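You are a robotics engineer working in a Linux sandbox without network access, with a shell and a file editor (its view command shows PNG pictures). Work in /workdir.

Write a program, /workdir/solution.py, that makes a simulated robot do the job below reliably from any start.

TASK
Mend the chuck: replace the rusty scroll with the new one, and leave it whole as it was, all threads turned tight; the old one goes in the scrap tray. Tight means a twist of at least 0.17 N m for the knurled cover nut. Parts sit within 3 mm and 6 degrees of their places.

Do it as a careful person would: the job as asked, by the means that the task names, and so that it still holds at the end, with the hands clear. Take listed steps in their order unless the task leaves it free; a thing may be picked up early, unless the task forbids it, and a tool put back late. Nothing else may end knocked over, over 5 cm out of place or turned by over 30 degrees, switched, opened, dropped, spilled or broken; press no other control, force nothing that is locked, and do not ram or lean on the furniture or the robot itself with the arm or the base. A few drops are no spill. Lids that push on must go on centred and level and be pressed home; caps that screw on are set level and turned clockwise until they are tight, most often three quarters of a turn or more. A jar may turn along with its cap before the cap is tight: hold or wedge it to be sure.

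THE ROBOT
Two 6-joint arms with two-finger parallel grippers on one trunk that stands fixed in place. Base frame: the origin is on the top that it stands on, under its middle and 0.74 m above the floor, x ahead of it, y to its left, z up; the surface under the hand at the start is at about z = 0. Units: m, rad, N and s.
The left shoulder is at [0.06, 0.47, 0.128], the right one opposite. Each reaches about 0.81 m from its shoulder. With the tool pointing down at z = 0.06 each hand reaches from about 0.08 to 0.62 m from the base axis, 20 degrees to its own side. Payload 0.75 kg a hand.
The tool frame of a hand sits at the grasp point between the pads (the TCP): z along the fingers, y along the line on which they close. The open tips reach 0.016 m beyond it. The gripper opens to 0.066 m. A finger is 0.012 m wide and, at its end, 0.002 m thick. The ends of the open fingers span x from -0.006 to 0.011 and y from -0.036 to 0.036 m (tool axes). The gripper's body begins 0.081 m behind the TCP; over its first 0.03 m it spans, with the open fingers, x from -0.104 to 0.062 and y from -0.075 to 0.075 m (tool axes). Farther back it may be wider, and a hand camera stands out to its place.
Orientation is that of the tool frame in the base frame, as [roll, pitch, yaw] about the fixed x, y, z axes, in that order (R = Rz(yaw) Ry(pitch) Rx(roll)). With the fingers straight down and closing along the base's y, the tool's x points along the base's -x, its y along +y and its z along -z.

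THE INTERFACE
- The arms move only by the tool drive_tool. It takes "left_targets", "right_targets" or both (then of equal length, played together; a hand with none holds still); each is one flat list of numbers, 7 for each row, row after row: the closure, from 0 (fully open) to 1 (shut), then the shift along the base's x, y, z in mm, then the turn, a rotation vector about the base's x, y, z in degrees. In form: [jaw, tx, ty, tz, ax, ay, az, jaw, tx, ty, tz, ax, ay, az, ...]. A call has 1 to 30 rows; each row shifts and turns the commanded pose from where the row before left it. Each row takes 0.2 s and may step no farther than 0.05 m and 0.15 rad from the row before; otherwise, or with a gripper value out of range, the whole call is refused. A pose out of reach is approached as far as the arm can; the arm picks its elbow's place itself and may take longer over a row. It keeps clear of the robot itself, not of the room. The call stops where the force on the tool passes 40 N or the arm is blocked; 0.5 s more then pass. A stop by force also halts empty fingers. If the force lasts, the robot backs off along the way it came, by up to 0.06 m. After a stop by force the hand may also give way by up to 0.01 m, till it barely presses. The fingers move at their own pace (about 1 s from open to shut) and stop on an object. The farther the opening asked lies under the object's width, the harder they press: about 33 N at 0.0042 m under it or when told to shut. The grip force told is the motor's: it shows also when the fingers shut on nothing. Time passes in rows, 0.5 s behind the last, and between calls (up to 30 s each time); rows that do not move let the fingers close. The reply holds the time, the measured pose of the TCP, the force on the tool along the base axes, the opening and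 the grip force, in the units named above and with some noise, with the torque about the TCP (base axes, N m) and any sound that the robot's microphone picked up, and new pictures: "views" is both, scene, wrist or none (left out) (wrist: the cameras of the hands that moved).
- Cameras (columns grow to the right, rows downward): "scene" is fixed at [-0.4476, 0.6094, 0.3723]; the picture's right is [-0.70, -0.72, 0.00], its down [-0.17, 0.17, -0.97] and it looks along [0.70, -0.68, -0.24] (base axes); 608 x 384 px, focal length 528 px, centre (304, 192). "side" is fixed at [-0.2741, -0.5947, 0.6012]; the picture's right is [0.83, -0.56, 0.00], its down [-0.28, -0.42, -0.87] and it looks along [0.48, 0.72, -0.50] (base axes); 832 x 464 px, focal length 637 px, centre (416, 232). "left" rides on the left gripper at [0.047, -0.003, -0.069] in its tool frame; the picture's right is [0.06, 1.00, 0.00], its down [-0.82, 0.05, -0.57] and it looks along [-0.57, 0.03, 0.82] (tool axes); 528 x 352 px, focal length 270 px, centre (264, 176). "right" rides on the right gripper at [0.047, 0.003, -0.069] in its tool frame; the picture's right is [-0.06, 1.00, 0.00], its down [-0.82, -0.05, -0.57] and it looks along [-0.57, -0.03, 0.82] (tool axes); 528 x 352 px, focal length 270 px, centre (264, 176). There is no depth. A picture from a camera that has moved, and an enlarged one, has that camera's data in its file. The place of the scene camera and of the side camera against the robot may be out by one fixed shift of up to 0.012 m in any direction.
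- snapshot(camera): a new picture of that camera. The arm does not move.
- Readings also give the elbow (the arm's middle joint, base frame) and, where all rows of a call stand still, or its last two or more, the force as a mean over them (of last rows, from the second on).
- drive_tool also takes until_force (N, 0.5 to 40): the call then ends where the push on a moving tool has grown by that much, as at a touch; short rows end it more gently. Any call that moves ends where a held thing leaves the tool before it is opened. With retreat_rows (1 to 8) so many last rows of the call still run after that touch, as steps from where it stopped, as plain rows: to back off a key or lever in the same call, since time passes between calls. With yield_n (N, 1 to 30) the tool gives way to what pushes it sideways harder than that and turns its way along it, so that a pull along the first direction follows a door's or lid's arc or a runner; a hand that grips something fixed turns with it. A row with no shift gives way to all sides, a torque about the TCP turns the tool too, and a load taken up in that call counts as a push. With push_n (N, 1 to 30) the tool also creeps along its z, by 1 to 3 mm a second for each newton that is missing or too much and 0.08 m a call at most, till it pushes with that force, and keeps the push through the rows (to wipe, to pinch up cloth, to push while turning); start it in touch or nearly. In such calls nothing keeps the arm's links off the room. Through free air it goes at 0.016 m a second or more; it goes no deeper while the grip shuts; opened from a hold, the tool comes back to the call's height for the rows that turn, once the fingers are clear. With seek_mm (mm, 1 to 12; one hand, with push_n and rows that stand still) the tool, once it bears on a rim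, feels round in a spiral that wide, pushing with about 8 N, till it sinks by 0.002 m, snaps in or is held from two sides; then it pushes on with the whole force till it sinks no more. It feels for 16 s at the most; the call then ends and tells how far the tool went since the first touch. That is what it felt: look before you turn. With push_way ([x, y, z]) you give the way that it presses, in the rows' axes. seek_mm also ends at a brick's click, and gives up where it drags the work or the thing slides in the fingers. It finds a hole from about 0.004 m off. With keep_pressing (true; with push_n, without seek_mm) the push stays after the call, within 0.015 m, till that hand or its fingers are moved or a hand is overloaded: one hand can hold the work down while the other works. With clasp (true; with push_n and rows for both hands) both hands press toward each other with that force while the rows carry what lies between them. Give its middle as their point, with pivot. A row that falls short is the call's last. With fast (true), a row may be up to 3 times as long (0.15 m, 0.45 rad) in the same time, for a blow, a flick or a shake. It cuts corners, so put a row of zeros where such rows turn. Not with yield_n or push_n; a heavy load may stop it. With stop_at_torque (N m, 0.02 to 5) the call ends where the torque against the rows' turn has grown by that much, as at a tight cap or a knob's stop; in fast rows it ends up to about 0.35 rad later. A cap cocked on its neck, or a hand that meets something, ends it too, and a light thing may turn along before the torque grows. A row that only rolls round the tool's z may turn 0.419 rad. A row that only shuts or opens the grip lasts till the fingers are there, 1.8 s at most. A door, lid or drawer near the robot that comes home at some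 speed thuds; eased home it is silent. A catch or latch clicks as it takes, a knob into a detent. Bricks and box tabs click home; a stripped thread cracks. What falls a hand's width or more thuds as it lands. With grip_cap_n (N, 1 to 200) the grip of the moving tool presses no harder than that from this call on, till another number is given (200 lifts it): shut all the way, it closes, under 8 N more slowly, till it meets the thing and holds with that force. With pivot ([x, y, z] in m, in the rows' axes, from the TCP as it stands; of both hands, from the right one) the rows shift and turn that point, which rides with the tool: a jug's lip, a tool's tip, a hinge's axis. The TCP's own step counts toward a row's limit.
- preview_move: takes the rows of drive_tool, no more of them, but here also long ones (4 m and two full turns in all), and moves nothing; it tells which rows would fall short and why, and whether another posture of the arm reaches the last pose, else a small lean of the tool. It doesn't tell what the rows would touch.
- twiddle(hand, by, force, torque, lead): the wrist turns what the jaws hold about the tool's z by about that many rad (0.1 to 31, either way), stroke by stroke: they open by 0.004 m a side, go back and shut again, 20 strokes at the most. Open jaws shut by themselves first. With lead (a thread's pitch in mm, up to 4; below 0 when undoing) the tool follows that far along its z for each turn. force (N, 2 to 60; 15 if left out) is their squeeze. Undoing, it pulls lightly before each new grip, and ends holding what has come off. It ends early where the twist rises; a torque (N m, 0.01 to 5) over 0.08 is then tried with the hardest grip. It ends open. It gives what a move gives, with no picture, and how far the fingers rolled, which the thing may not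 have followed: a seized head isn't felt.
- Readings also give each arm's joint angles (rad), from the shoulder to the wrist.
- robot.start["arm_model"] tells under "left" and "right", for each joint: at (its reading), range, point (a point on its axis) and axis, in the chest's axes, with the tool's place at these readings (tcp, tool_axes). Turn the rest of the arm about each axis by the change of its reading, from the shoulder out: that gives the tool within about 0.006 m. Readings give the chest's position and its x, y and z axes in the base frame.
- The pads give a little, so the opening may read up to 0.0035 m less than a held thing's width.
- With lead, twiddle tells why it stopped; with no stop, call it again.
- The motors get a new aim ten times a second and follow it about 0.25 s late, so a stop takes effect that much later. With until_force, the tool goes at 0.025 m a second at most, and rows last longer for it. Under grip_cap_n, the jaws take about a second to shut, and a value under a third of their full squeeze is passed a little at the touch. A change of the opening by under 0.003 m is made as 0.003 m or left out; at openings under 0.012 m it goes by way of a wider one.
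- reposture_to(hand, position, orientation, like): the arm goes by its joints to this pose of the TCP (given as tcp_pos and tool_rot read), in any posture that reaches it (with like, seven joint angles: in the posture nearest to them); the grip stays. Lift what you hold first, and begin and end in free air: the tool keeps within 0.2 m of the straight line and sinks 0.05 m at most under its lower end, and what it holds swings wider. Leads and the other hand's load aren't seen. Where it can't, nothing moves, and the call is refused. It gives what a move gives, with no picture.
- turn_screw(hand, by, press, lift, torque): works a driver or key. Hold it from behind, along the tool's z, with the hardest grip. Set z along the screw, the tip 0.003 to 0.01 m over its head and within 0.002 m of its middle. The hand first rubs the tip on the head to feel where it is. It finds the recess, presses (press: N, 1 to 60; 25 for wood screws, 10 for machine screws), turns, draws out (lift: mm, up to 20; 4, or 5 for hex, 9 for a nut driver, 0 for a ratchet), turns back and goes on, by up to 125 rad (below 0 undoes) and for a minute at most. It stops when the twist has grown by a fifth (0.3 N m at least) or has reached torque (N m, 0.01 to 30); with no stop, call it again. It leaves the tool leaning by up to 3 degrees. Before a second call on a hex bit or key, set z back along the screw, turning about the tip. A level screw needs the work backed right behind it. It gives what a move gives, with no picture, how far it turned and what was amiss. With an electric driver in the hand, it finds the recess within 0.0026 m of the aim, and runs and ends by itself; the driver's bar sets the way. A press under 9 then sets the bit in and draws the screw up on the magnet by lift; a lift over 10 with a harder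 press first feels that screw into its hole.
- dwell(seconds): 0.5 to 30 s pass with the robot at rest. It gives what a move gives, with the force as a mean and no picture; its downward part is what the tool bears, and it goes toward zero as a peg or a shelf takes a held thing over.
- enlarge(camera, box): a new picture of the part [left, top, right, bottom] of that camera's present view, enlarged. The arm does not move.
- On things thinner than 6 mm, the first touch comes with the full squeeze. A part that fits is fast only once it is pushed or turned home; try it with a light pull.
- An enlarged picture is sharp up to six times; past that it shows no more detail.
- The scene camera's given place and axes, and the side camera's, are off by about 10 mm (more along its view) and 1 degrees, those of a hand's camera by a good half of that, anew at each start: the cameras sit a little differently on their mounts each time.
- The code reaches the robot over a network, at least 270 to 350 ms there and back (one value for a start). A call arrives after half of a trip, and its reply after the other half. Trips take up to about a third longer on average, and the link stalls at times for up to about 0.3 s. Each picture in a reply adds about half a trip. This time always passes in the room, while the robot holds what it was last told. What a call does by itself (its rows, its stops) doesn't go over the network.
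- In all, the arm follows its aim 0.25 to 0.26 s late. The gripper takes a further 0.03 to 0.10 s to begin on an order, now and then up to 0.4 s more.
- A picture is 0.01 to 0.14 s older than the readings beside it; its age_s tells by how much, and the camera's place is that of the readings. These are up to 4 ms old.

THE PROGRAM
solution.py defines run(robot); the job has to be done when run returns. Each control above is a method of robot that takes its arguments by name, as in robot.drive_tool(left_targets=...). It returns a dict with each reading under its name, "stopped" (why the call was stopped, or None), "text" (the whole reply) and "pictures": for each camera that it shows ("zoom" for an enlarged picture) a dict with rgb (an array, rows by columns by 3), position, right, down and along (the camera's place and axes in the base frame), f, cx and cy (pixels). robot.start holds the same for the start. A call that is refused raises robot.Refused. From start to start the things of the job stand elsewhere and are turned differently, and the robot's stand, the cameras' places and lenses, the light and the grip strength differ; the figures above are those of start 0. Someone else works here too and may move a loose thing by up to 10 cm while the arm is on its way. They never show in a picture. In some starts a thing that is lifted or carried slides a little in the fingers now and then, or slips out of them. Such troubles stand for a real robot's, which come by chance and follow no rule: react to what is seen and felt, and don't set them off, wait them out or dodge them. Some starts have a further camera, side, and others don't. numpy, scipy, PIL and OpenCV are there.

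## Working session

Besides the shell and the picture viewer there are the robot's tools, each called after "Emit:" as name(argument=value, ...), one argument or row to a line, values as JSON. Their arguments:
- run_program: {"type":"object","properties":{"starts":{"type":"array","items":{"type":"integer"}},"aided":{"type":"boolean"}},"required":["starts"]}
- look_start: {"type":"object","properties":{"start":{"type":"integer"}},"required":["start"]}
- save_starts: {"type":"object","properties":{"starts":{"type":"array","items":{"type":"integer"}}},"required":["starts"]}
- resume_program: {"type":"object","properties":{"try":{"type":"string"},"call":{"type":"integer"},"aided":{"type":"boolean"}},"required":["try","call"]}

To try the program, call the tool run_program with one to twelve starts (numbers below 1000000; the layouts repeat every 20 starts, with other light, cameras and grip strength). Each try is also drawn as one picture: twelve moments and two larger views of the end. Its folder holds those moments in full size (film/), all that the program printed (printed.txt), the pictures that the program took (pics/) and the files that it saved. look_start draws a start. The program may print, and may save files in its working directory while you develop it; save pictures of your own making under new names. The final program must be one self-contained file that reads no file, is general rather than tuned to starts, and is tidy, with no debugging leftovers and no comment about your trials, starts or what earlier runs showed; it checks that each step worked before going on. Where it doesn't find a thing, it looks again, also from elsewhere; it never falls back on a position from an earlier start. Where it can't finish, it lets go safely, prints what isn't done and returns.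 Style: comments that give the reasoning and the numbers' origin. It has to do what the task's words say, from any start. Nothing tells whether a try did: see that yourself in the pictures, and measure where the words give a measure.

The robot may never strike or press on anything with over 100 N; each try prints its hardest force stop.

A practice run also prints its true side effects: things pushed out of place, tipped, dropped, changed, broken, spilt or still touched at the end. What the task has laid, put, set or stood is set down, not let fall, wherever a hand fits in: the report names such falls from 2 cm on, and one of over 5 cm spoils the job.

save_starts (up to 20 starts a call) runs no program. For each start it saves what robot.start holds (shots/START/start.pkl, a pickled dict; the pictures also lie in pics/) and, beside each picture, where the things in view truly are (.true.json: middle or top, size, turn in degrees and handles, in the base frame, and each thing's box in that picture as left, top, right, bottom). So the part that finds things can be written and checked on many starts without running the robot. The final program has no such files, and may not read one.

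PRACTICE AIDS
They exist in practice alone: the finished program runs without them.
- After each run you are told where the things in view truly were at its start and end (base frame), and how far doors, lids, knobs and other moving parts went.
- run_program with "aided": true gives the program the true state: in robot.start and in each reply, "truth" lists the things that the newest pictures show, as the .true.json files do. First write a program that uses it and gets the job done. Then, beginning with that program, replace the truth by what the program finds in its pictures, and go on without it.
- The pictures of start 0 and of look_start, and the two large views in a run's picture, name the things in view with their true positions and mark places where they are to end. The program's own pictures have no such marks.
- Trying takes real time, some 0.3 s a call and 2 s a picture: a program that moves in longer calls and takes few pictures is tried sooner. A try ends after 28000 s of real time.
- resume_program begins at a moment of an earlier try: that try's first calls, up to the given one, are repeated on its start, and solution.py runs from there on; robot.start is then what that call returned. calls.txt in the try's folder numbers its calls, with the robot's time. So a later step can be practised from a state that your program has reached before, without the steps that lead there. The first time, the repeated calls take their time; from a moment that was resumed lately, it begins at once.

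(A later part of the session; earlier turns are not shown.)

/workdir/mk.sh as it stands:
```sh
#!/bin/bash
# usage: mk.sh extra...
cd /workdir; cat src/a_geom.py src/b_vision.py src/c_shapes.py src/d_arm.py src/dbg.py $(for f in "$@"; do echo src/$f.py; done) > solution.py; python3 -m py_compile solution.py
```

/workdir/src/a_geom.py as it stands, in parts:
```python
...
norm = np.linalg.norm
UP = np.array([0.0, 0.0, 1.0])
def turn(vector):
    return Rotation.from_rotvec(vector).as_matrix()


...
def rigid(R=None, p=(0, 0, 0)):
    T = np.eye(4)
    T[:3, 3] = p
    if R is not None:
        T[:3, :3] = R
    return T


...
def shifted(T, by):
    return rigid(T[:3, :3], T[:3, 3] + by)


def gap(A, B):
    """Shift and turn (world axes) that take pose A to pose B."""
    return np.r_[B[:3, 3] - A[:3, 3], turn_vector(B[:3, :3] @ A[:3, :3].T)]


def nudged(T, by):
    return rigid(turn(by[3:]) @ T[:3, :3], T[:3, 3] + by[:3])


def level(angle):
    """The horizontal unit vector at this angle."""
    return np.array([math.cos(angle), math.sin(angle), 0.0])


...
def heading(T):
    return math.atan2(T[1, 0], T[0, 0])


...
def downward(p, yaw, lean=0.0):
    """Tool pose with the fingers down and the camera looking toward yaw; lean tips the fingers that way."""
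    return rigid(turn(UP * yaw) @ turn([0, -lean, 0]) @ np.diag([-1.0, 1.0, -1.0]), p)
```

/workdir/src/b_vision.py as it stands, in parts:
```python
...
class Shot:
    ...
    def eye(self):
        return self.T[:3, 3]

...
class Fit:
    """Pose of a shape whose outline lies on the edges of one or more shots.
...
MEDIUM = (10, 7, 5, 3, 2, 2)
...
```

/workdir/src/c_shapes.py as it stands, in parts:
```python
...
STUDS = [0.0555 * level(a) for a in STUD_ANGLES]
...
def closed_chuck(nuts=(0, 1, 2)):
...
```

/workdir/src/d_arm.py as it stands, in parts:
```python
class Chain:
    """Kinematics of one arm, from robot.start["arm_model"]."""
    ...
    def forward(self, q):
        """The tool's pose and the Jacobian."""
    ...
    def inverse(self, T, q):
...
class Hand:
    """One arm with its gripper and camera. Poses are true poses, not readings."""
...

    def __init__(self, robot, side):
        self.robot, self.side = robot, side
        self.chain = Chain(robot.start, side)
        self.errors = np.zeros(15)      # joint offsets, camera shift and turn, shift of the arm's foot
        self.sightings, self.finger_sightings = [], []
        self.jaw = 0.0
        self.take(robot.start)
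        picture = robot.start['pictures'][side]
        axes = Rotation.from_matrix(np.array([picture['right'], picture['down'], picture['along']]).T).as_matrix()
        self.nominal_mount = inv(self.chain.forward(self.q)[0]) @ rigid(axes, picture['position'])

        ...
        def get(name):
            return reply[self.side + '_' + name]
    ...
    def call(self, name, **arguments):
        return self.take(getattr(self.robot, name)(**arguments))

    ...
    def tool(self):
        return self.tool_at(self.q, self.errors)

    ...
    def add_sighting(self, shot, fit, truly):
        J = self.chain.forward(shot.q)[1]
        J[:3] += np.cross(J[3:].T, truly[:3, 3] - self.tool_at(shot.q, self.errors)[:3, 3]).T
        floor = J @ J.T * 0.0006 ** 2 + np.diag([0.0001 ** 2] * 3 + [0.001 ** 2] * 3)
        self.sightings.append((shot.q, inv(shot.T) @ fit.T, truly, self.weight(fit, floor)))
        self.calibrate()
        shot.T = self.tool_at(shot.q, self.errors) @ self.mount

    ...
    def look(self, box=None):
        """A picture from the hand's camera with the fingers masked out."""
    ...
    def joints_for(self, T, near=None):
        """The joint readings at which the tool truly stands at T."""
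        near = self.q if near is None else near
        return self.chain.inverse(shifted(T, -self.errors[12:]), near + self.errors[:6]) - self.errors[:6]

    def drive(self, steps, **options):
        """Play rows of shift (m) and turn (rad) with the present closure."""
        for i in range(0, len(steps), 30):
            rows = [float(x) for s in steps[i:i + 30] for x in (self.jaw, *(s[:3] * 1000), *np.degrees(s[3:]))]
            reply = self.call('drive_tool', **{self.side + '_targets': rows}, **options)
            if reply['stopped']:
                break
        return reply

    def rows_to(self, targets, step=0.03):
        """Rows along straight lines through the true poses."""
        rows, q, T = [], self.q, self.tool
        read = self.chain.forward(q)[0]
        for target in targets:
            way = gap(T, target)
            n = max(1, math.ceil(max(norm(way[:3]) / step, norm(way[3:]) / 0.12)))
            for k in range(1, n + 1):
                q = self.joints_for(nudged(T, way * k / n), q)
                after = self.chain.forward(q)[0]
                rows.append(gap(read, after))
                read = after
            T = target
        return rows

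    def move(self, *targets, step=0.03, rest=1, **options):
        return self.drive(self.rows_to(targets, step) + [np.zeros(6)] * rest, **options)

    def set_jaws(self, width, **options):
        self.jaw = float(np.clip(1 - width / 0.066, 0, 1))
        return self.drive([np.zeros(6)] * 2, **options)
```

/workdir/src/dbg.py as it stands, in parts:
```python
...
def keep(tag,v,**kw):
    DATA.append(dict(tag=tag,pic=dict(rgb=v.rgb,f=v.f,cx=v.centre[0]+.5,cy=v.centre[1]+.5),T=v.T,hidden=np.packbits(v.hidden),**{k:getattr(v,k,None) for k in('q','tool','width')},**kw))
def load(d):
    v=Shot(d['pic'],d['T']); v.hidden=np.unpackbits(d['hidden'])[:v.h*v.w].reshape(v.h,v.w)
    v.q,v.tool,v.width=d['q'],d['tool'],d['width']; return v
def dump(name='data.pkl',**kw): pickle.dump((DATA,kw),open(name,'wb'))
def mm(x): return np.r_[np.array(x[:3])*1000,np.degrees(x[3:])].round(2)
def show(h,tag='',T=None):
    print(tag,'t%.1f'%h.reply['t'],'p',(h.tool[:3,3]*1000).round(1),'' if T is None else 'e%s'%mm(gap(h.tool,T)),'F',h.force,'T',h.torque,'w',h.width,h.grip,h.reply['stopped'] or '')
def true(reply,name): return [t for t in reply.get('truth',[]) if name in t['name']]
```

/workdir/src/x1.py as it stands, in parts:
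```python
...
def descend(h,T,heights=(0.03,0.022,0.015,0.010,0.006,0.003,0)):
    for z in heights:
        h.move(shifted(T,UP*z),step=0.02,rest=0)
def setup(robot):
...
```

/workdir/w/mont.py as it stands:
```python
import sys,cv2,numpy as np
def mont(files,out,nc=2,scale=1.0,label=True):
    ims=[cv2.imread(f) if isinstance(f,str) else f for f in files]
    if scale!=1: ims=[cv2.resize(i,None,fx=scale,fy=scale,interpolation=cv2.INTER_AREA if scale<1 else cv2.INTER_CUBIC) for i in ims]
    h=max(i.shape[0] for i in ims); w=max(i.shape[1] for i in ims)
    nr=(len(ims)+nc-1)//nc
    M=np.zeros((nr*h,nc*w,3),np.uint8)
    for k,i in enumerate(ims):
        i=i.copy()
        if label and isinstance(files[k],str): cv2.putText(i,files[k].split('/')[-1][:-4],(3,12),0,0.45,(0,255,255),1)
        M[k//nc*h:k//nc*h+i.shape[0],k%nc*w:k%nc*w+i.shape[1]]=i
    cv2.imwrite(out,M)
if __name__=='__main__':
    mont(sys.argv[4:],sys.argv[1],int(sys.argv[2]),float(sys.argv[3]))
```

```bash
cd /workdir; cat runs/011_start0/tw.txt | cut -c1-600; tail -8 runs/011_start0/calls.txt | cut -c1-300; cd runs/011_start0; python3 ../../w/mont.py ../../w/a.png 2 0.6 h.png h2.png m.png $(ls pics/*right.png | tail -1)
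```

```text
t: 122.5
left_tcp_pos: [0.219, 0.3514, 0.2849]
left_tool_rot: [-3.131, 0.004, 3.14]
left_ft_force: [0.4, 0.1, -0.6]
left_mean force: [0.1, 0.15, 0.0]
left_torque: [0.03, -0.02, 0.01]
left_gripper_width: 0.0659
left_gripper_force: 0.1
left_joint angles: [0.635, -0.515, 0.0, 1.864, 0.007, 1.785, 0.634]
left_elbow: [-0.0171, 0.5271, 0.4181]
right_tcp_pos: [0.1938, -0.0543, 0.1321]
right_tool_rot: [-3.075, 0.038, 1.056]
right_ft_force: [0.4, 3.3, 2.1]
right_mean force: [1.09, 3.01, 1.84]
right_torque: [-0.11, 0.04, 0.0]
right_gripper_width: 0.0
right_gripper_force: 25.8
right_joint angles: [1.227, 0.312, 0.0, 1.475, 0.073, 1.382, -2.985]
right_elbow: [0.1099, -0.3299, 0.3948]
chest position: [0.0001, 0.0002, 0.1281]
chest axes: [[1.0, 0.0, 0.0], [0.0, 1.0, 0.0], [0.0, 0.0, 1.0]]
fingers rolled: -2.95
strokes: 3
stopped: the grip shut on nothingdict_keys(['stopped', 'text', 't', 'left_tcp_pos', 'left_tool_rot', 'left_ft_force', 'left_mean force', 'left_torque', 'left_gripper_width', 'left_gripper_force', 'left_joint angles', 'left_elbow', 'right_tcp_pos', 'right_tool_rot', 'right_ft_force', 'right_mean force', 'right_torque', 'right_gripper_width', 'right_gripper_force', 'right_joint angles', 'right_elbow', 'chest position', 'chest axes', 'fingers rolled', 'strokes', 'truth', 'pictures'])
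26 47.0 s drive_tool
27 48.0 s drive_tool
28 49.0 s drive_tool
29 50.1 s drive_tool
30 51.1 s drive_tool
31 51.4 s snapshot
32 122.5 s twiddle
33 122.9 s snapshot
```

View /workdir/w/a.png

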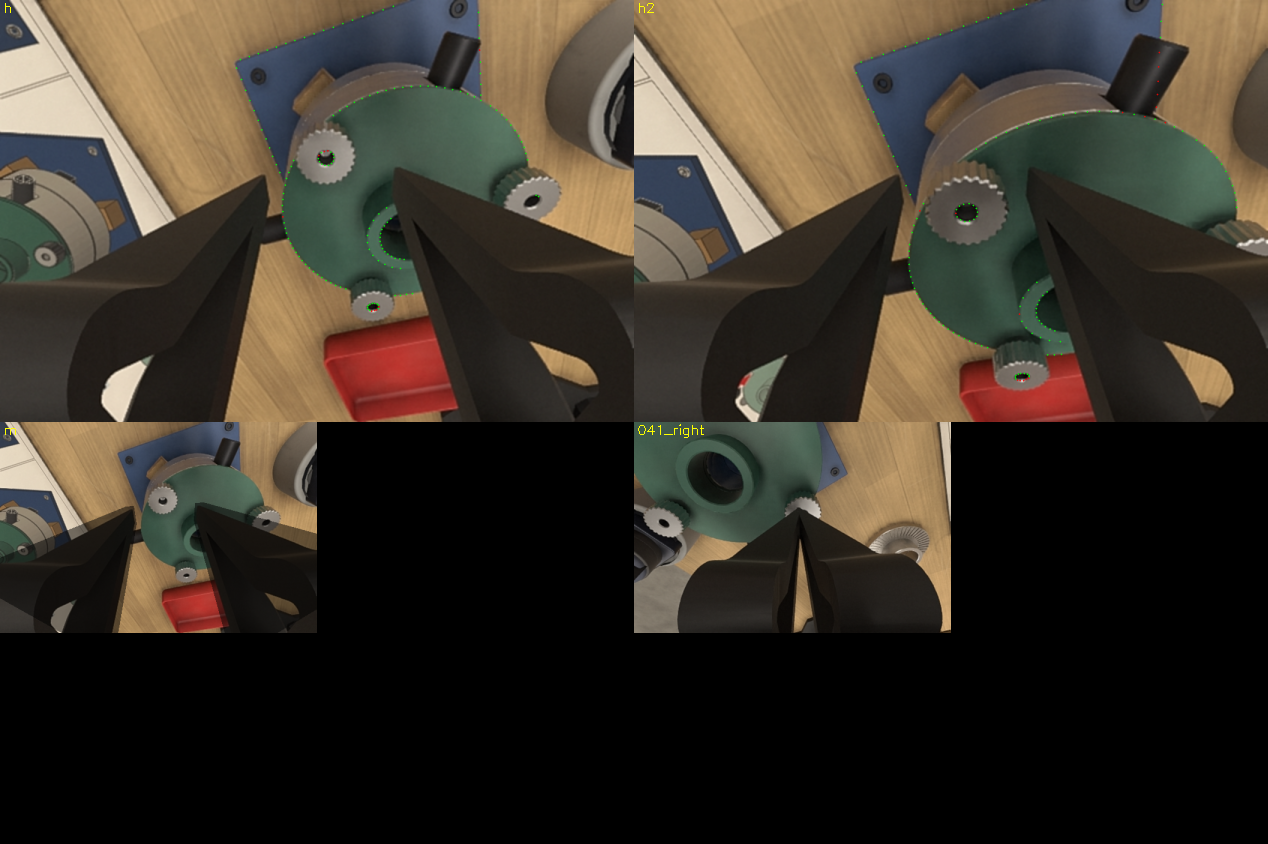

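```bash
cd /workdir && cat > src/x2.py <<'EOF'
rad=math.radians
def run(robot):
    R=Hand(robot,'right'); L=Hand(robot,'left')
    print(robot.preview_move(right_targets=[0,10,0,0,0,0,0, 0,0,0,0,0,0,100, 0,0,0,0,0,0,200]))
    rng=np.random.default_rng(0); LOG=[]
    for h,sg in ((R,-1),(L,1)):
        aim=h.chain.forward(h.q)[0]; LOG.append((h.side,aim,h.q,h.force,h.torque,0))
        def go(rows):
            nonlocal aim
            rows=[np.r_[np.round(r[:3]*1e4)/1e4,np.radians(np.round(np.degrees(r[3:]),1))] for r in rows]
            for r in rows: aim=nudged(aim,r)
            h.drive(rows+[np.zeros(6)]*3); LOG.append((h.side,aim,h.q,h.force,h.torque,1))
        for p,yaw in (((.2,.2*sg,.25),-40*sg),((.17,0,.2),-77*sg),((.17,0.15*sg,.12),0),((.1,0.2*sg,.07),-120*sg),((.2,0.3*sg,.1),-120*sg),((.2,0.3*sg,.3),0)):
            go(h.rows_to([downward(p,rad(yaw))]))
            for i in range(6):
                go([np.r_[rng.normal(0,.005,3),rng.normal(0,.015,3)]])
        if h is R:
            for k in (0.04,0.004):
                a=h.q[5]; h.drive([np.radians([0,0,0,0,0,1+k])]*30+[np.zeros(6)]*2); b=h.q[5]
                h.drive([np.radians([0,0,0,0,0,1+k])]*150+[np.zeros(6)]*2); print(k,np.degrees(h.q[5]-b)); h.drive([np.radians([0,0,0,0,0,-6])]*30)
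    pickle.dump((LOG,robot.start['arm_model'],robot.start['chest position']),open('log.pkl','wb'))
EOF
./mk.sh x2
```

```text
(no output)
```

Emit:
run_program(
  starts=[0,5],
)

```text
start 0: the program ran to its end; ended at 262 s after 103 calls; force stops 0; side effects: none; picture: runs/012_start0/film.png
truly, at the start (base frame, m): new scroll middle [0.262, -0.243, 0.016], turned 164.0 degrees; green back cover middle [0.17, 0.0, 0.1], turned -90.0 degrees; bevel pinion middle [0.226, 0.0, 0.077], turned 89.0 degrees; bevel pinion middle [0.142, 0.049, 0.077], turned -150.0 degrees; bevel pinion middle [0.142, -0.049, 0.077], turned 151.0 degrees; knurled cover nut middle [0.198, -0.048, 0.1], turned -90.0 degrees; knurled cover nut middle [0.198, 0.048, 0.1], turned -90.0 degrees; knurled cover nut middle [0.114, 0.0, 0.1], turned -90.0 degrees; scrap top [0.2, 0.28, 0.004], turned -90.0 degrees; leaflet middle [0.44, -0.061, 0.133], turned -91.0 degrees; scrap tray middle [0.2, 0.28, 0.016], turned -90.0 degrees
truly, at the end (base frame, m): new scroll middle [0.262, -0.243, 0.016], turned 164.0 degrees; green back cover middle [0.17, 0.0, 0.1], turned -90.0 degrees; bevel pinion middle [0.226, 0.0, 0.077], turned 89.0 degrees; bevel pinion middle [0.142, 0.049, 0.077], turned -150.0 degrees; bevel pinion middle [0.142, -0.049, 0.077], turned 151.0 degrees; knurled cover nut middle [0.198, -0.048, 0.1], turned -90.0 degrees; knurled cover nut middle [0.198, 0.048, 0.1], turned -90.0 degrees; knurled cover nut middle [0.114, 0.0, 0.1], turned -90.0 degrees; scrap top [0.2, 0.28, 0.004], turned -90.0 degrees; scrap tray middle [0.2, 0.28, 0.016], turned -90.0 degrees; leaflet middle [0.44, -0.061, 0.133], turned -91.0 degrees
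{'stopped': None, 'text': 'right hand would fall short: row 3 (row 3: joint 6 at its end (1 is at the shoulder); short by 0.001 m and 1.134 rad; another posture of the arm reaches the last pose)', 'right hand would fall short': 'row 3 (row 3: joint 6 at its end (1 is at the shoulder); short by 0.001 m and 1.134 rad; another posture of the arm reaches the last pose)', 'pictures': {}}
0.04 -159.77482925463153
0.004 -152.74389320632747

start 5: the program ran to its end; ended at 265 s after 103 calls; force stops 1, the hardest at 40 N; side effects: none; picture: runs/012_start5/film.png
truly, at the start (base frame, m): new scroll middle [0.256, -0.43, 0.016], turned -180.0 degrees; green back cover middle [0.17, -0.1, 0.1], turned -90.0 degrees; bevel pinion middle [0.226, -0.1, 0.077], turned 89.0 degrees; bevel pinion middle [0.142, -0.051, 0.077], turned -150.0 degrees; bevel pinion middle [0.142, -0.149, 0.077], turned 151.0 degrees; knurled cover nut middle [0.198, -0.148, 0.1], turned -90.0 degrees; knurled cover nut middle [0.198, -0.052, 0.1], turned -90.0 degrees; knurled cover nut middle [0.115, -0.1, 0.1], turned -90.0 degrees; scrap top [0.2, 0.18, 0.004], turned -90.0 degrees; box of nitrile gloves middle [0.53, 0.38, 0.033], turned -85.0 degrees; leaflet middle [0.449, -0.125, 0.133], turned -87.0 degrees; lid middle [0.55, -0.66, 0.153], turned -90.0 degrees; scrap tray middle [0.2, 0.18, 0.016], turned -90.0 degrees
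truly, at the end (base frame, m): new scroll middle [0.256, -0.43, 0.016], turned -180.0 degrees; green back cover middle [0.17, -0.1, 0.1], turned -90.0 degrees; bevel pinion middle [0.226, -0.1, 0.077], turned 89.0 degrees; bevel pinion middle [0.142, -0.051, 0.077], turned -150.0 degrees; bevel pinion middle [0.142, -0.149, 0.077], turned 151.0 degrees; knurled cover nut middle [0.198, -0.148, 0.1], turned -90.0 degrees; knurled cover nut middle [0.198, -0.052, 0.1], turned -90.0 degrees; knurled cover nut middle [0.115, -0.1, 0.1], turned -90.0 degrees; scrap top [0.2, 0.18, 0.004], turned -90.0 degrees; scrap tray middle [0.2, 0.18, 0.016], turned -90.0 degrees; leaflet middle [0.449, -0.125, 0.133], turned -87.0 degrees; box of nitrile gloves middle [0.53, 0.38, 0.033], turned -85.0 degrees
{'stopped': None, 'text': 'right hand would fall short: row 3 (row 3: joint 6 at its end (1 is at the shoulder); short by 0.002 m and 1.85 rad; another posture of the arm reaches the last pose)', 'right hand would fall short': 'row 3 (row 3: joint 6 at its end (1 is at the shoulder); short by 0.002 m and 1.85 rad; another posture of the arm reaches the last pose)', 'pictures': {}}
0.04 -159.00233233274724
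0.004 -153.07425756292088
```

```bash
cd /workdir && cat > w/lib.py <<'EOF'
import sys; sys.path.insert(0,'/workdir/w')
from mont import mont
for f in ('a_geom','b_vision','c_shapes','d_arm','dbg'): exec(open(f'/workdir/src/{f}.py').read())
rad=math.radians
EOF
cat > w/an2.py <<'EOF'
exec(open('w/lib.py').read())
for s in (0,5):
    LOG,am,cp=pickle.load(open(f'runs/012_start{s}/log.pkl','rb'))
    for side in ('right','left'):
        if s==5 and side=='right': continue
        ch=Chain({'arm_model':am,'chest position':cp},side)
        Lg=[l for l in LOG if l[0]==side]; print(s,side,'start rot',mm(gap(downward([0,0,0],0),Lg[0][1]))[3:])
        def f(x,full=False):
            D=[];Tq=[];Gq=[]
            for _,aim,q,F,T,m in Lg[1:]:
                A=rigid(aim[:3,:3]@turn(x[3:]),aim[:3,3]+x[:3]); J=ch.forward(q)[1]
                D.append(ch.inverse(A,q)-q); Tq.append(J.T@np.r_[F,T]); Gq.append(J[2])
            D=np.array(D);Tq=np.array(Tq);Gq=np.array(Gq); r=[];co=[]
            for j in range(6):
                X=np.c_[Tq[:,j],np.ones(len(D))] if j in(1,2,4) else Tq[:,j:j+1]
                c=np.linalg.lstsq(X,D[:,j],rcond=None)[0]; r.append(D[:,j]-X@c); co.append(c)
            if full: return np.array(r),co,D,Tq
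            return np.r_[np.concatenate(r)*1000,x*[100,100,100,30,30,30]]
        x=least_squares(f,np.zeros(6),x_scale=.001).x; r,co,D,Tq=f(x,True)
        print(mm(x)); 
        for j in range(6): print(j,(co[j]*1000).round(2),'res %.2f'%(r[j].std()*1000),'D',(np.percentile(D[:,j],[5,50,95])*1000).round(1),'tau',np.percentile(Tq[:,j],[5,50,95]).round(2))
EOF
python3 w/an2.py
```

```text
0 right start rot [-0.91  0.6   0.51]
[-1.27 -1.3  10.02 -1.2  -0.61  0.  ]
0 [-17.31] res 3.42 D [-4.9  2.3  7.9] tau [-0.23 -0.09  0.21]
1 [  0.68 -11.2 ] res 8.06 D [-23.6  -8.5  -1.7] tau [-0.41  0.19  1.01]
2 [ -3.06 -12.56] res 4.25 D [-22.3 -14.5  -2.6] tau [-1.86  0.32  2.69]
3 [-2.31] res 2.44 D [-4.1  0.5  3.1] tau [-0.23  0.    0.19]
4 [0.15 3.86] res 2.68 D [-0.1  4.   7.2] tau [-1.26 -0.06  1.87]
5 [-58.28] res 4.02 D [-9.2 -0.4  8.1] tau [-0.1   0.03  0.09]
0 left start rot [ 1.    0.72 -0.23]
[-0.92  0.99  9.18  1.08 -0.79  0.06]
0 [-24.68] res 2.91 D [-6.7 -0.2  8.9] tau [-0.23  0.03  0.24]
1 [  5.83 -12.7 ] res 8.15 D [-30.2 -12.6  -2.3] tau [-0.61 -0.09  0.69]
2 [-3.76 -7.46] res 4.14 D [-20.   -3.7   4.6] tau [-2.9  -1.12  2.24]
3 [3.06] res 3.13 D [-5.2 -0.   4. ] tau [-0.17 -0.01  0.24]
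4 [0.35 0.06] res 2.71 D [-3.2 -0.5  4.6] tau [-2.19 -0.6   1.33]
5 [-40.13] res 3.95 D [-7.8 -1.1  7.7] tau [-0.1   0.04  0.11]
5 left start rot [0.11 0.92 0.01]
[-0.33 -1.25  4.05  0.28 -0.71  0.06]
0 [-27.52] res 3.91 D [-9.5 -0.7  8.4] tau [-0.22  0.01  0.2 ]
1 [ 6.02 -9.26] res 7.74 D [-23.   -7.4   2.7] tau [-0.48  0.    0.9 ]
2 [ -3.56 -14.55] res 3.77 D [-26.8 -11.8  -4.7] tau [-2.75 -0.79  2.52]
3 [3.29] res 3.45 D [-5.9  0.2  5.1] tau [-0.14  0.02  0.2 ]
4 [0.79 2.38] res 2.94 D [-4.2  2.5  6.6] tau [-2.03 -0.37  1.7 ]
5 [-65.89] res 4.53 D [-13.5  -1.5   8.3] tau [-0.06  0.04  0.09]
```

```bash
cd /workdir && python3 - <<'EOF'
s=open('src/d_arm.py').read()
i=s.index('    def drive(self, steps')
s=s[:i]+'''    def drive(self, steps, **options):
        """Play rows of shift (m) and turn (rad) with the present closure."""
        for i in range(0, len(steps), 30):
            rows = [float(x) for s in steps[i:i + 30] for x in (self.jaw, *(s[:3] * 1000), *np.degrees(s[3:]))]
            reply = self.call('drive_tool', **{self.side + '_targets': rows}, **options)
            if reply['stopped']:
                break
        return reply

    def follow(self, path, rest=0, **options):
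        """Take the joints through these readings, making up for their dead band where they reverse."""
        q, slack = self.q, self.slack
        begin = aim = q + self.SAG + 1.4 * slack
        pose, rows, before = self.chain.forward(aim)[0], [], q
        for after in path:
            step = after - before
            taken = np.where(abs(step) > 0.0011, np.sign(step) * self.PLAY, slack)
            aim = aim + step + taken - slack
            row = gap(pose, self.chain.forward(aim)[0])
            parts = math.ceil(max(norm(row[:3]) / 0.048, norm(row[3:]) / 0.145, 1e-6))
            row /= parts
            row[:3] = row[:3].round(4)
            for _ in range(parts):
                rows.append(row)
                pose = nudged(pose, row)
            slack, before = taken, after
        reply = self.drive(rows + [np.zeros(6)] * rest, **options)
        self.slack = np.clip(self.slack + (aim - begin) - (self.q - q), -self.PLAY, self.PLAY)
        return reply

    def path_to(self, targets, step=0.03):
        """Joint readings along straight lines through the true poses."""
        path, q, T = [], self.q, self.tool
        for target in targets:
            way = gap(T, target)
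            n = max(1, math.ceil(max(norm(way[:3]) / step, norm(way[3:]) / 0.11)))
            for k in range(1, n + 1):
                q = self.joints_for(nudged(T, way * k / n), q)
                path.append(q)
            T = target
        return path

    def move(self, *targets, step=0.03, rest=1, **options):
        return self.follow(self.path_to(targets, step), rest, **options)

    def settle(self, T, sideways=0.0005, height=0.0007, tries=8):
        for _ in range(tries):
            miss = gap(self.tool, T)
            if norm(miss[:2]) < sideways and abs(miss[2]) < height and norm(miss[3:]) < 0.01:
                return True
            self.move(T, rest=0)
        return False

    def roll(self, angle, rise=0.0, **options):
        """Turn the last joint alone; above 0 is clockwise seen from behind the hand."""
        lift = self.joints_for(shifted(self.tool, UP * rise)) - self.q
        n = max(1, math.ceil(abs(angle) / 0.135))
        return self.follow([self.q + (lift + np.eye(6)[5] * angle) * k / n for k in range(1, n + 1)], 1, **options)

    def set_jaws(self, width, **options):
        self.jaw = float(np.clip(1 - width / 0.066, 0, 1))
        return self.drive([np.zeros(6)] * 2, **options)
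'''
s=s.replace('''    def __init__(self, robot, side):
        self.robot''','''    PLAY = np.array([2.6, 8.5, 6.8, 2.2, 2.2, 2.6]) * 1e-3
    SAG = np.array([0, -12, -12, 0, 2, 0]) * 1e-3

    def __init__(self, robot, side):
        self.robot''').replace("        self.jaw = 0.0\n","        self.jaw = 0.0\n        self.slack = np.zeros(6)\n")
open('src/d_arm.py','w').write(s)
s=open('src/x1.py').read()
open('src/x0.py','w').write(s[:s.index('def run(')])
EOF
cat > src/x3.py <<'EOF'
def nut(r,s): 
    t=[t for t in true(r,'nut') if norm(np.array(t['centre'][:2])-s[:2])<0.02]
    return (t[0]['centre'],t[0]['yaw'],t[0]['tilt']) if t else None
def run(robot):
    R,L,C=setup(robot); c=C[:3,3]
    print(R.chain.limits[5],R.q)
    R.set_jaws(0.04)
    s=c+STUDS[2]; T=downward(s+UP*0.114,rad(77))
    R.move(shifted(R.tool,UP*.07),shifted(T,UP*0.05),rest=2)
    v=R.look(); f=Fit([v],closed_chuck(),C,[.003]*3+[.02]*3,MEDIUM); R.add_sighting(v,f,C)
    R.roll(2.4-R.q[5]); show(R,'rolled',shifted(T,UP*0.05)); T=downward(T[:3,3],heading(R.tool)+math.pi)
    descend(R,T); show(R,'down',T)
    for i in range(7):
        n0=R.reply['t']; ok=R.settle(T); show(R,'settle %s %.0f'%(ok,R.reply['t']-n0),T)
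        R.set_jaws(0); 
        R.roll(-4.8,0.001); show(R,'undone',T)
        print(nut(robot.snapshot(camera='right'),s))
        R.set_jaws(0.04); R.roll(2.4-R.q[5]); show(R,'back',T)
        t=nut(robot.snapshot(camera='right'),s); T[2,3]=t[0][2]+0.014
EOF
./mk.sh x0 x3
```

```text
(no output)
```

Emit:
run_program(
  starts=[0],
  aided=true,
)

```text
start 0: the program ran to its end; ended at 249 s after 121 calls; force stops 0; side effects: none; picture: runs/013_start0/film.png
truly, at the start (base frame, m): new scroll middle [0.262, -0.243, 0.016], turned 164.0 degrees; green back cover middle [0.17, 0.0, 0.1], turned -90.0 degrees; bevel pinion middle [0.226, 0.0, 0.077], turned 89.0 degrees; bevel pinion middle [0.142, 0.049, 0.077], turned -150.0 degrees; bevel pinion middle [0.142, -0.049, 0.077], turned 151.0 degrees; knurled cover nut middle [0.198, -0.048, 0.1], turned -90.0 degrees; knurled cover nut middle [0.198, 0.048, 0.1], turned -90.0 degrees; knurled cover nut middle [0.114, 0.0, 0.1], turned -90.0 degrees; scrap top [0.2, 0.28, 0.004], turned -90.0 degrees; leaflet middle [0.44, -0.061, 0.133], turned -91.0 degrees; scrap tray middle [0.2, 0.28, 0.016], turned -90.0 degrees
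truly, at the end (base frame, m): new scroll middle [0.262, -0.243, 0.016], turned 164.0 degrees; green back cover middle [0.17, 0.0, 0.1], turned -90.0 degrees; bevel pinion middle [0.226, 0.0, 0.077], turned 89.0 degrees; bevel pinion middle [0.142, 0.049, 0.077], turned -150.0 degrees; bevel pinion middle [0.142, -0.049, 0.077], turned 151.0 degrees; knurled cover nut middle [0.198, -0.048, 0.105], turned 30.0 degrees; knurled cover nut middle [0.198, 0.048, 0.1], turned -90.0 degrees; knurled cover nut middle [0.114, 0.0, 0.1], turned -90.0 degrees; scrap top [0.2, 0.28, 0.004], turned -90.0 degrees; leaflet middle [0.44, -0.061, 0.133], turned -91.0 degrees; scrap tray middle [0.2, 0.28, 0.016], turned -90.0 degrees; box of nitrile gloves middle [0.53, 0.48, 0.033], turned -85.0 degrees
-1.49 -0.07  0.07  0.06] F [-2.6 -7.6 -0.8] T [ 0.   -0.01  0.05] w 0.0398 0.1 
undone t101.2 p [199.  -47.  117.1] e[-1.21 -1.02 -2.07  0.18 -0.7  85.64] F [-3.3 -7.1 -0.2] T [ 0.22  0.02 -0.14] w 0.0226 33.2 
([0.198, -0.048, 0.102], 99.0, 0)
back t112.2 p [200.3 -46.2 117.8] e[-2.56 -1.89 -2.82 -0.02 -0.2   0.9 ] F [-0.7 -2.6 -0.3] T [0.1  0.04 0.06] w 0.0398 0.1 
settle True 6 t118.0 p [197.4 -48.4 116.3] e[ 0.39  0.32 -0.34 -0.08 -0.15 -0.13] F [-2.7 -5.7 -1.7] T [0.08 0.05 0.03] w 0.0398 0.1 
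undone t128.9 p [197.5 -47.5 117.7] e[ 0.28 -0.56 -1.69  0.89  0.79 84.78] F [-0.6  2.7  5.2] T [-0.12  0.04 -0.07] w 0.0226 33.1 
([0.198, -0.048, 0.102], 14.0, 0)
back t139.9 p [199.4 -44.1 118.5] e[-1.68 -3.98 -2.53  0.2  -0.11 -0.39] F [1.9 3.4 1.6] T [-0.08  0.    0.11] w 0.0398 0.0 
settle False 9 t148.6 p [196.5 -48.6 115. ] e[ 1.22  0.55  1.01  0.2  -0.27 -0.05] F [ 0.4  2.  -3.4] T [-0.01  0.01  0.11] w 0.0398 0.0 
undone t159.4 p [197.  -47.8 116.4] e[ 0.71 -0.25 -0.4   0.05 -0.31 85.5 ] F [0.5 4.6 0.4] T [-0.05  0.18 -0.13] w 0.023 33.9 
([0.198, -0.048, 0.103], -73.0, 0)
back t170.4 p [199.9 -47.2 120.2] e[-2.19 -0.83 -4.23 -0.6   0.26  0.51] F [ 0.1  1.2 -1.3] T [0.08 0.01 0.06] w 0.0398 0.0 
settle True 6 t176.1 p [197.4 -48.  116.7] e[ 0.35 -0.06  0.31  0.18  0.07 -0.14] F [-0.1  0.4 -3.1] T [ 0.07 -0.08  0.07] w 0.0398 0.1 
undone t186.8 p [197.4 -47.8 118.4] e[ 0.34 -0.23 -1.41  0.12 -0.09 85.45] F [ 2.   4.4 -0.7] T [-0.07  0.2  -0.13] w 0.023 33.0 
([0.198, -0.048, 0.104], -159.0, 0)
back t197.8 p [197.4 -45.9 122.7] e[ 0.4  -2.18 -5.7  -0.44 -0.07 -0.16] F [ 1.2  2.8 -0.5] T [0.   0.08 0.08] w 0.0402 0.1 
settle True 2 t200.3 p [197.7 -47.9 117.9] e[ 0.07 -0.17  0.09 -0.08  0.07  0.36] F [-0.7 -0.3  2.3] T [-0.01  0.04  0.05] w 0.0402 0.1 
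undone t211.0 p [197.3 -47.6 118.2] e[ 0.49 -0.44 -0.16  0.52  0.36 85.85] F [-0.3  2.3  4.5] T [ 0.1   0.09 -0.13] w 0.023 33.2 
([0.198, -0.048, 0.105], 115.0, 0)
back t222.1 p [197.9 -49.6 115.1] e[-0.15  1.56  2.87  0.98 -0.02 -0.29] F [ 0.  -0.6 -0.2] T [0.09 0.   0.06] w 0.0402 0.2 
settle True 5 t226.7 p [197.6 -47.7 119.5] e[ 0.17 -0.38 -0.54 -0.18  0.01  0.39] F [ 2.1  7.  -1.3] T [ 0.07 -0.06 -0.04] w 0.0402 0.0 
undone t237.2 p [197.9 -47.7 120.3] e[-0.1  -0.41 -1.34 -0.15 -0.49 85.4 ] F [ 1.3  2.2 -0.4] T [ 0.21  0.03 -0.16] w 0.023 33.5 
([0.198, -0.048, 0.105], 30.0, 0)
back t248.2 p [196.7 -47.6 125.5] e[ 1.07 -0.47 -6.49 -0.09 -0.59  0.27] F [1.3 3.4 1. ] T [-0.07 -0.03  0.1 ] w 0.0402 0.2
```

```bash
cd /workdir; cat runs/013_start0/printed.txt | sed -n 8,22p
```

```text
fing 0.02 1.00 [ 0.33  0.01 -0.76 -0.02 -0.05 -0.16]
[ 1.1779  0.6114 -0.1891 -4.6844 -1.3377  2.9447] [ 9.55 -2.78 -4.19  0.46  0.38  0.24] [-7.5087  4.7371  1.3693]
[-3.0543  3.0543] [ 1.2252 -0.1023  2.0232  0.0834  1.2457  1.9049]
rolled t50.5 p [199.2 -45.8 161.1] e[ -1.43  -2.29   2.88   0.13   0.45 146.48] F [0.5 0.9 1.2] T [0.06 0.04 0.06] w 0.0402 0.1 
down t57.7 p [197.3 -48.1 112.7] e[ 0.42  0.05  1.27  0.03 -0.13 -0.12] F [-0.4  0.5  3. ] T [-0.12  0.01  0.06] w 0.0402 0.0 
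settle True 2 t59.8 p [198.2 -48.1 114. ] e[-0.42  0.05  0.02  0.15  0.15  0.12] F [-0.1 -1.4 -3.7] T [ 0.07 -0.06 -0.04] w 0.0402 0.0 
undone t70.5 p [197.8 -47.5 114.9] e[-0.08 -0.53 -0.89  0.2  -0.78 85.42] F [-2.4 -3.4 -0.3] T [-0.12 -0.01 -0.09] w 0.0226 33.2 
([0.198, -0.048, 0.101], -175.0, 0)
back t81.7 p [199.1 -47.9 116.4] e[-1.33 -0.11 -2.42 -0.31 -0.16  0.48] F [-0.8 -2.5 -1.6] T [ 0.15 -0.01  0.08] w 0.0398 0.0 
settle False 9 t90.5 p [197.6 -48.  116.5] e[ 0.2  -0.03 -1.49 -0.07  0.07  0.06] F [-2.6 -7.6 -0.8] T [ 0.   -0.01  0.05] w 0.0398 0.1 
undone t101.2 p [199.  -47.  117.1] e[-1.21 -1.02 -2.07  0.18 -0.7  85.64] F [-3.3 -7.1 -0.2] T [ 0.22  0.02 -0.14] w 0.0226 33.2 
([0.198, -0.048, 0.102], 99.0, 0)
back t112.2 p [200.3 -46.2 117.8] e[-2.56 -1.89 -2.82 -0.02 -0.2   0.9 ] F [-0.7 -2.6 -0.3] T [0.1  0.04 0.06] w 0.0398 0.1 
settle True 6 t118.0 p [197.4 -48.4 116.3] e[ 0.39  0.32 -0.34 -0.08 -0.15 -0.13] F [-2.7 -5.7 -1.7] T [0.08 0.05 0.03] w 0.0398 0.1 
undone t128.9 p [197.5 -47.5 117.7] e[ 0.28 -0.56 -1.69  0.89  0.79 84.78] F [-0.6  2.7  5.2] T [-0.12  0.04 -0.07] w 0.0226 33.1 
```

```bash
cd /workdir && python3 - <<'EOF'
s=open('src/d_arm.py').read()
i=s.index('    def follow(self'); j=s.index('    def path_to(')
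s=s[:i]+'''    def follow(self, path, rest=0, relax=False, **options):
        """Take the joints through these readings, making up for their dead band where they reverse."""
        q, slack = self.q, self.slack
        begin = aim = q + self.SAG + slack
        pose, rows, before = self.chain.forward(aim)[0], [], q
        longest = 0.42 if options.get('fast') else 0.145
        for after in path:
            step = after - before
            way = np.sign(step) * (abs(step) > 0.0011)
            taken = np.where(way != 0, way * np.maximum(way * slack, 0.4 * self.PLAY), 0 * slack if relax else slack)
            aim = aim + step + taken - slack
            row = gap(pose, self.chain.forward(aim)[0])
            parts = math.ceil(max(norm(row[:3]) / 0.048, norm(row[3:]) / longest, 1e-6))
            row /= parts
            row[:3] = row[:3].round(4)
            for _ in range(parts):
                rows.append(row)
                pose = nudged(pose, row)
            slack, before = taken, after
        reply = self.drive(rows + [np.zeros(6)] * rest, **options)
        self.slack = np.clip(self.slack + (aim - begin) - (self.q - q), -self.PLAY, self.PLAY)
        return reply

'''+s[j:]
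i=s.index('    def roll(self'); j=s.index('    def set_jaws(')
s=s[:i]+'''    def roll(self, angle, rise=0.0, fast=True, **options):
        """Turn the last joint alone; above 0 is clockwise seen from behind the hand."""
        lift = self.joints_for(shifted(self.tool, UP * rise)) - self.q
        n = max(1, math.ceil(abs(angle) / (0.38 if fast else 0.13)))
        path = [self.q + (lift + np.eye(6)[5] * angle) * k / n for k in range(1, n + 1)]
        return self.follow(path, 1, relax=True, fast=fast, **options)

'''+s[j:]
s=s.replace("PLAY = np.array([2.6, 8.5, 6.8, 2.2, 2.2, 2.6]) * 1e-3","PLAY = np.array([4, 12, 10, 3.5, 3.5, 4]) * 1e-3")
open('src/d_arm.py','w').write(s)
EOF
cat >> src/dbg.py <<'EOF'
class Counted:
    def __init__(s,robot,n=0): s.r=robot; s.n=n; s.start=robot.start; s.Refused=robot.Refused
    def __getattr__(s,name):
        f=getattr(s.r,name)
        def g(**kw):
            s.n+=1; return f(**kw)
        return g
class _P(pickle.Pickler):
    def persistent_id(s,o):
        if isinstance(o,Counted): return 'robot'
        if isinstance(o,type) and globals().get(o.__name__) is o and o.__module__==Counted.__module__: return 'cls:'+o.__name__
        if isinstance(o,dict) and 'pictures' in o and o.get('pictures'): return 'none'
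def checkpoint(robot,name,obj):
    _P(open(f'cp_{name}.pkl','wb')).dump((robot.n,obj)); print('CP',name,robot.n)
def restore(robot,path):
    class U(pickle.Unpickler):
        def persistent_load(s,k): return robot if k=='robot' else {} if k=='none' else globals()[k[4:]]
    robot.n,obj=U(open('/workdir/runs/'+path,'rb')).load(); return obj
EOF
cat > src/x3.py <<'EOF'
def nut(r,s): 
    t=[t for t in true(r,'nut') if norm(np.array(t['centre'][:2])-s[:2])<0.02]
    return (t[0]['centre'],t[0]['yaw'],t[0]['tilt']) if t else None
def run(robot):
    robot=Counted(robot)
    R,L,C=setup(robot); c=C[:3,3]
    R.set_jaws(0.04)
    s=c+STUDS[2]; T=downward(s+UP*0.114,rad(77))
    R.move(shifted(R.tool,UP*.07),shifted(T,UP*0.05),rest=2)
    v=R.look(); f=Fit([v],closed_chuck(),C,[.003]*3+[.02]*3,MEDIUM); R.add_sighting(v,f,C)
    checkpoint(robot,'cal',(R,L,C))
    R.roll(2.8-R.q[5]); T=downward(T[:3,3],heading(R.tool)+math.pi)
    descend(R,T); show(R,'down',T)
    for i in range(14):
        n0=R.reply['t']; ok=R.settle(T,0.0008,0.0015); show(R,'settle %s %.0f'%(ok,R.reply['t']-n0),T)
        R.set_jaws(0); 
        R.roll(-5.6,0.001); show(R,'undone',T)
        z0=R.tool[2,3]; R.move(shifted(R.tool,UP*0.008)); show(R,'pull')
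        t=nut(robot.snapshot(camera='right'),s); print(i,t)
        if R.tool[2,3]-z0>0.003: break
        R.move(shifted(R.tool,-UP*0.008))
        R.set_jaws(0.04); R.roll(2.8-R.q[5]); show(R,'back',T)
        T[2,3]=t[0][2]+0.014
    R.move(shifted(R.tool,UP*0.02)); v=R.look(); keep('held',v); show(R,'up')
    checkpoint(robot,'off',(R,L,C)); dump()
EOF
./mk.sh x0 x3
```

```text
(no output)
```

Emit:
run_program(
  starts=[0],
  aided=true,
)

```text
start 0: the program ran to its end; ended at 182 s after 111 calls; force stops 0; side effects: sc nut0 is still touched; picture: runs/014_start0/film.png
truly, at the start (base frame, m): new scroll middle [0.262, -0.243, 0.016], turned 164.0 degrees; green back cover middle [0.17, 0.0, 0.1], turned -90.0 degrees; bevel pinion middle [0.226, 0.0, 0.077], turned 89.0 degrees; bevel pinion middle [0.142, 0.049, 0.077], turned -150.0 degrees; bevel pinion middle [0.142, -0.049, 0.077], turned 151.0 degrees; knurled cover nut middle [0.198, -0.048, 0.1], turned -90.0 degrees; knurled cover nut middle [0.198, 0.048, 0.1], turned -90.0 degrees; knurled cover nut middle [0.114, 0.0, 0.1], turned -90.0 degrees; scrap top [0.2, 0.28, 0.004], turned -90.0 degrees; leaflet middle [0.44, -0.061, 0.133], turned -91.0 degrees; scrap tray middle [0.2, 0.28, 0.016], turned -90.0 degrees
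truly, at the end (base frame, m): new scroll middle [0.262, -0.243, 0.016], turned 164.0 degrees; green back cover middle [0.17, 0.0, 0.1], turned -90.0 degrees; bevel pinion middle [0.226, 0.0, 0.077], turned 89.0 degrees; bevel pinion middle [0.142, 0.049, 0.077], turned -150.0 degrees; bevel pinion middle [0.142, -0.049, 0.077], turned 151.0 degrees; knurled cover nut middle [0.199, -0.045, 0.134], turned -5.0 degrees; knurled cover nut middle [0.198, 0.048, 0.1], turned -90.0 degrees; knurled cover nut middle [0.114, 0.0, 0.1], turned -90.0 degrees; scrap top [0.2, 0.28, 0.004], turned -90.0 degrees; leaflet middle [0.44, -0.061, 0.133], turned -91.0 degrees; scrap tray middle [0.2, 0.28, 0.016], turned -90.0 degrees; box of nitrile gloves middle [0.53, 0.48, 0.033], turned -85.0 degrees
-0.01 -0.1 ] F [0.6 2.8 1.7] T [ 0.03 -0.01 -0.07] w 0.0398 0.1 
undone t104.7 p [196.8 -48.3 116.5] e[ 0.91  0.19 -0.49  0.44  0.04 39.03] F [0.8 5.9 3.6] T [-0.34  0.01 -0.08] w 0.0226 32.9 
pull t105.9 p [196.9 -48.3 116.6]  F [ -1.5  -1.4 -18.7] T [ 0.27  0.06 -0.05] w 0.0226 32.5 
2 ([0.198, -0.048, 0.103], 153.0, 0)
back t113.1 p [197.6 -45.1 118.7] e[ 0.12 -2.97 -2.67 -0.28 -0.13 -0.37] F [ 1.5  3.6 -0.2] T [0.11 0.01 0.04] w 0.0398 0.0 
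settle True 2 t115.2 p [197.2 -48.5 116.1] e[ 0.58  0.45  0.87  0.25 -0.09  0.1 ] F [ 1.9  7.4 -0.4] T [0.12 0.02 0.06] w 0.0398 0.1 
undone t120.6 p [196.4 -48.6 117. ] e[ 1.34  0.49 -0.04  0.99  0.51 39.78] F [1.6 4.7 2.9] T [-0.27 -0.04 -0.12] w 0.0226 33.0 
pull t121.9 p [196.3 -48.6 117.2]  F [ -2.4  -7.9 -18.2] T [ 0.26  0.02 -0.1 ] w 0.0226 33.1 
3 ([0.198, -0.048, 0.104], 113.0, 0)
back t129.1 p [197.2 -44.2 119.5] e[ 0.59 -3.88 -2.52 -0.12  0.19 -1.34] F [3.2 5.3 1.1] T [-0.09  0.01  0.08] w 0.0398 0.1 
settle True 2 t131.1 p [198.5 -48.  118.1] e[-0.76 -0.11 -0.15  0.07  0.01  0.29] F [3.3 7.8 0.2] T [-0.02  0.06  0.07] w 0.0398 0.0 
undone t136.8 p [197.  -48.4 120. ] e[ 0.71  0.31 -1.95 -0.08 -0.16 40.44] F [-0.5  2.  -0.3] T [ 0.17  0.06 -0.14] w 0.0226 33.0 
pull t138.0 p [197.1 -48.4 120. ]  F [ -1.7  -1.7 -16.1] T [ 0.35 -0.03 -0.16] w 0.0226 33.0 
4 ([0.198, -0.048, 0.104], 74.0, 0)
back t145.3 p [197.8 -47.3 122.8] e[-0.01 -0.81 -4.8  -0.1   0.02 -0.54] F [-0.8 -1.   0.5] T [ 0.09 -0.02  0.06] w 0.0394 0.1 
settle True 5 t150.5 p [198.4 -48.4 116.9] e[-0.65  0.37  1.07  0.14  0.03  0.32] F [ 0.7  3.2 -1.1] T [ 0.07 -0.05 -0.01] w 0.0394 0.1 
undone t155.9 p [197.2 -48.1 117.4] e[ 0.55  0.05  0.57  0.29 -0.02 39.64] F [-0.7 -0.7  1.7] T [ 0.04 -0.05 -0.08] w 0.0226 32.7 
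pull t157.2 p [197.2 -48.1 117.4]  F [ -2.5  -4.9 -14.4] T [ 0.29 -0.02 -0.05] w 0.0226 33.0 
5 ([0.198, -0.048, 0.105], 35.0, 0)
back t164.6 p [196.7 -46.7 116.2] e[ 1.02 -1.33  1.82  0.63 -0.46 -0.83] F [0.8 3.9 0.7] T [-0.08 -0.01  0.14] w 0.0398 0.1 
settle False 8 t173.0 p [198.  -47.6 118.6] e[-0.27 -0.48  0.44 -0.    0.12 -0.07] F [2.6 6.2 0.8] T [-0.1  -0.03  0.02] w 0.0398 0.0 
undone t178.5 p [197.3 -47.4 117.5] e[ 0.44 -0.67  1.49  0.44  0.45 39.1 ] F [2.  5.8 3.1] T [-0.16  0.08 -0.07] w 0.023 32.8 
pull t179.8 p [197.7 -46.6 125.2]  F [ 0.4  1.8 -3.9] T [-0.05  0.04 -0.03] w 0.023 32.4 
6 ([0.198, -0.046, 0.114], -5.0, 1)
up t181.5 p [198.6 -45.3 145.1]  F [ 0.8  0.  -4.2] T [ 0.12  0.01 -0.07] w 0.023 33.2 
CP off 111
```

```bash
cd /workdir && cat >> src/x0.py <<'EOF'
def tr(robot,name,cam='right'):
    return [(t['name'][:6],t['centre'],t['yaw'],t['tilt']) for t in true(robot.snapshot(camera=cam),name)]
def transit(h,T,z=0.17):
    a=h.tool; za=max(z,a[2,3]); 
    h.move(shifted(a,UP*(za-a[2,3])),shifted(T,UP*(max(z,T[2,3])-T[2,3])),T,rest=1)
def put(h,T,w):
    transit(h,shifted(T,UP*0.04)); descend(h,T); show(h,'put',T)
    h.move(shifted(T,-UP*0.002),rest=0); show(h,'put2',T)
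    h.follow([h.q],relax=True); h.set_jaws(w); h.move(shifted(h.tool,UP*0.04))
def unscrew(R,s):
    R.set_jaws(0.04); T=downward(s+UP*0.114,rad(77))
    transit(R,shifted(T,UP*0.04)); R.roll(2.8-R.q[5]); T=downward(T[:3,3],heading(R.tool)+math.pi); descend(R,T)
    for i in range(7):
        R.settle(T,0.0008,0.0015); R.set_jaws(0); R.roll(-5.6,0.001)
        if i==6: break
        R.set_jaws(0.04); R.roll(2.8-R.q[5]); T[2,3]+=0.00089
    dz=R.tool[2,3]-0.098; R.move(shifted(R.tool,UP*0.03),step=0.005); show(R,'off'); return dz
def pad(p,yaw,lean=0,x=0.003):
    T=downward(p,yaw,lean); return shifted(T,-x*T[:3,0])
EOF
cat > src/x4.py <<'EOF'
def run(robot):
    robot=Counted(robot); R,L,C=restore(robot,'014_start0/cp_off.pkl'); c=C[:3,3]
    spots=[np.array([x,-0.15,0]) for x in (0.03,0.075,0.12)]
    put(R,downward(spots[0]+UP*0.02,rad(-60)),0.04); keep('nut_table',R.look())
    for i,k in ((1,0),(2,1)):
        dz=unscrew(R,c+STUDS[k]); keep('nut_held',R.look()); keep('nut_held_z',R.look([176,110,352,227]))
        put(R,downward(spots[i]+UP*dz,rad(-60)),0.04); keep('nut_table',R.look())
    print(tr(robot,'nut'))
    R.set_jaws(0.066)
    for yaw in (0,130,70):
        transit(R,downward(c-0.03*level(rad(yaw))+UP*0.17,rad(yaw))); keep('nonuts',R.look())
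    checkpoint(robot,'nuts',(R,L,C))
    T=pad(c+UP*0.112,rad(60)); transit(R,shifted(T,UP*0.04)); descend(R,T); R.settle(T); show(R,'cover',T); keep('cover_pre',R.look())
    R.set_jaws(0); show(R,'grip',T); keep('cover_grip',R.look())
    for z in (0.004,0.008,0.013,0.02,0.03,0.05):
        R.move(shifted(T,UP*z),rest=0); show(R,'lift',shifted(T,UP*z))
    keep('cover_held',R.look()); print(tr(robot,'cover'))
    put(R,pad(np.array([0.33,-0.42,0.024]),rad(30)),0.066); keep('cover_table',R.look()); print(tr(robot,'cover'))
    for yaw,z,back in ((0,.19,.03),(130,.19,.03),(200,.19,.03),(70,.19,.03),(70,.14,0.0),(70,.15,0.06)):
        transit(R,downward(c-back*level(rad(yaw))+UP*z,rad(yaw)),0.15); keep('open',R.look())
    print(tr(robot,''))
    checkpoint(robot,'open',(R,L,C)); dump()
EOF
./mk.sh x0 x4
```

```text
(no output)
```

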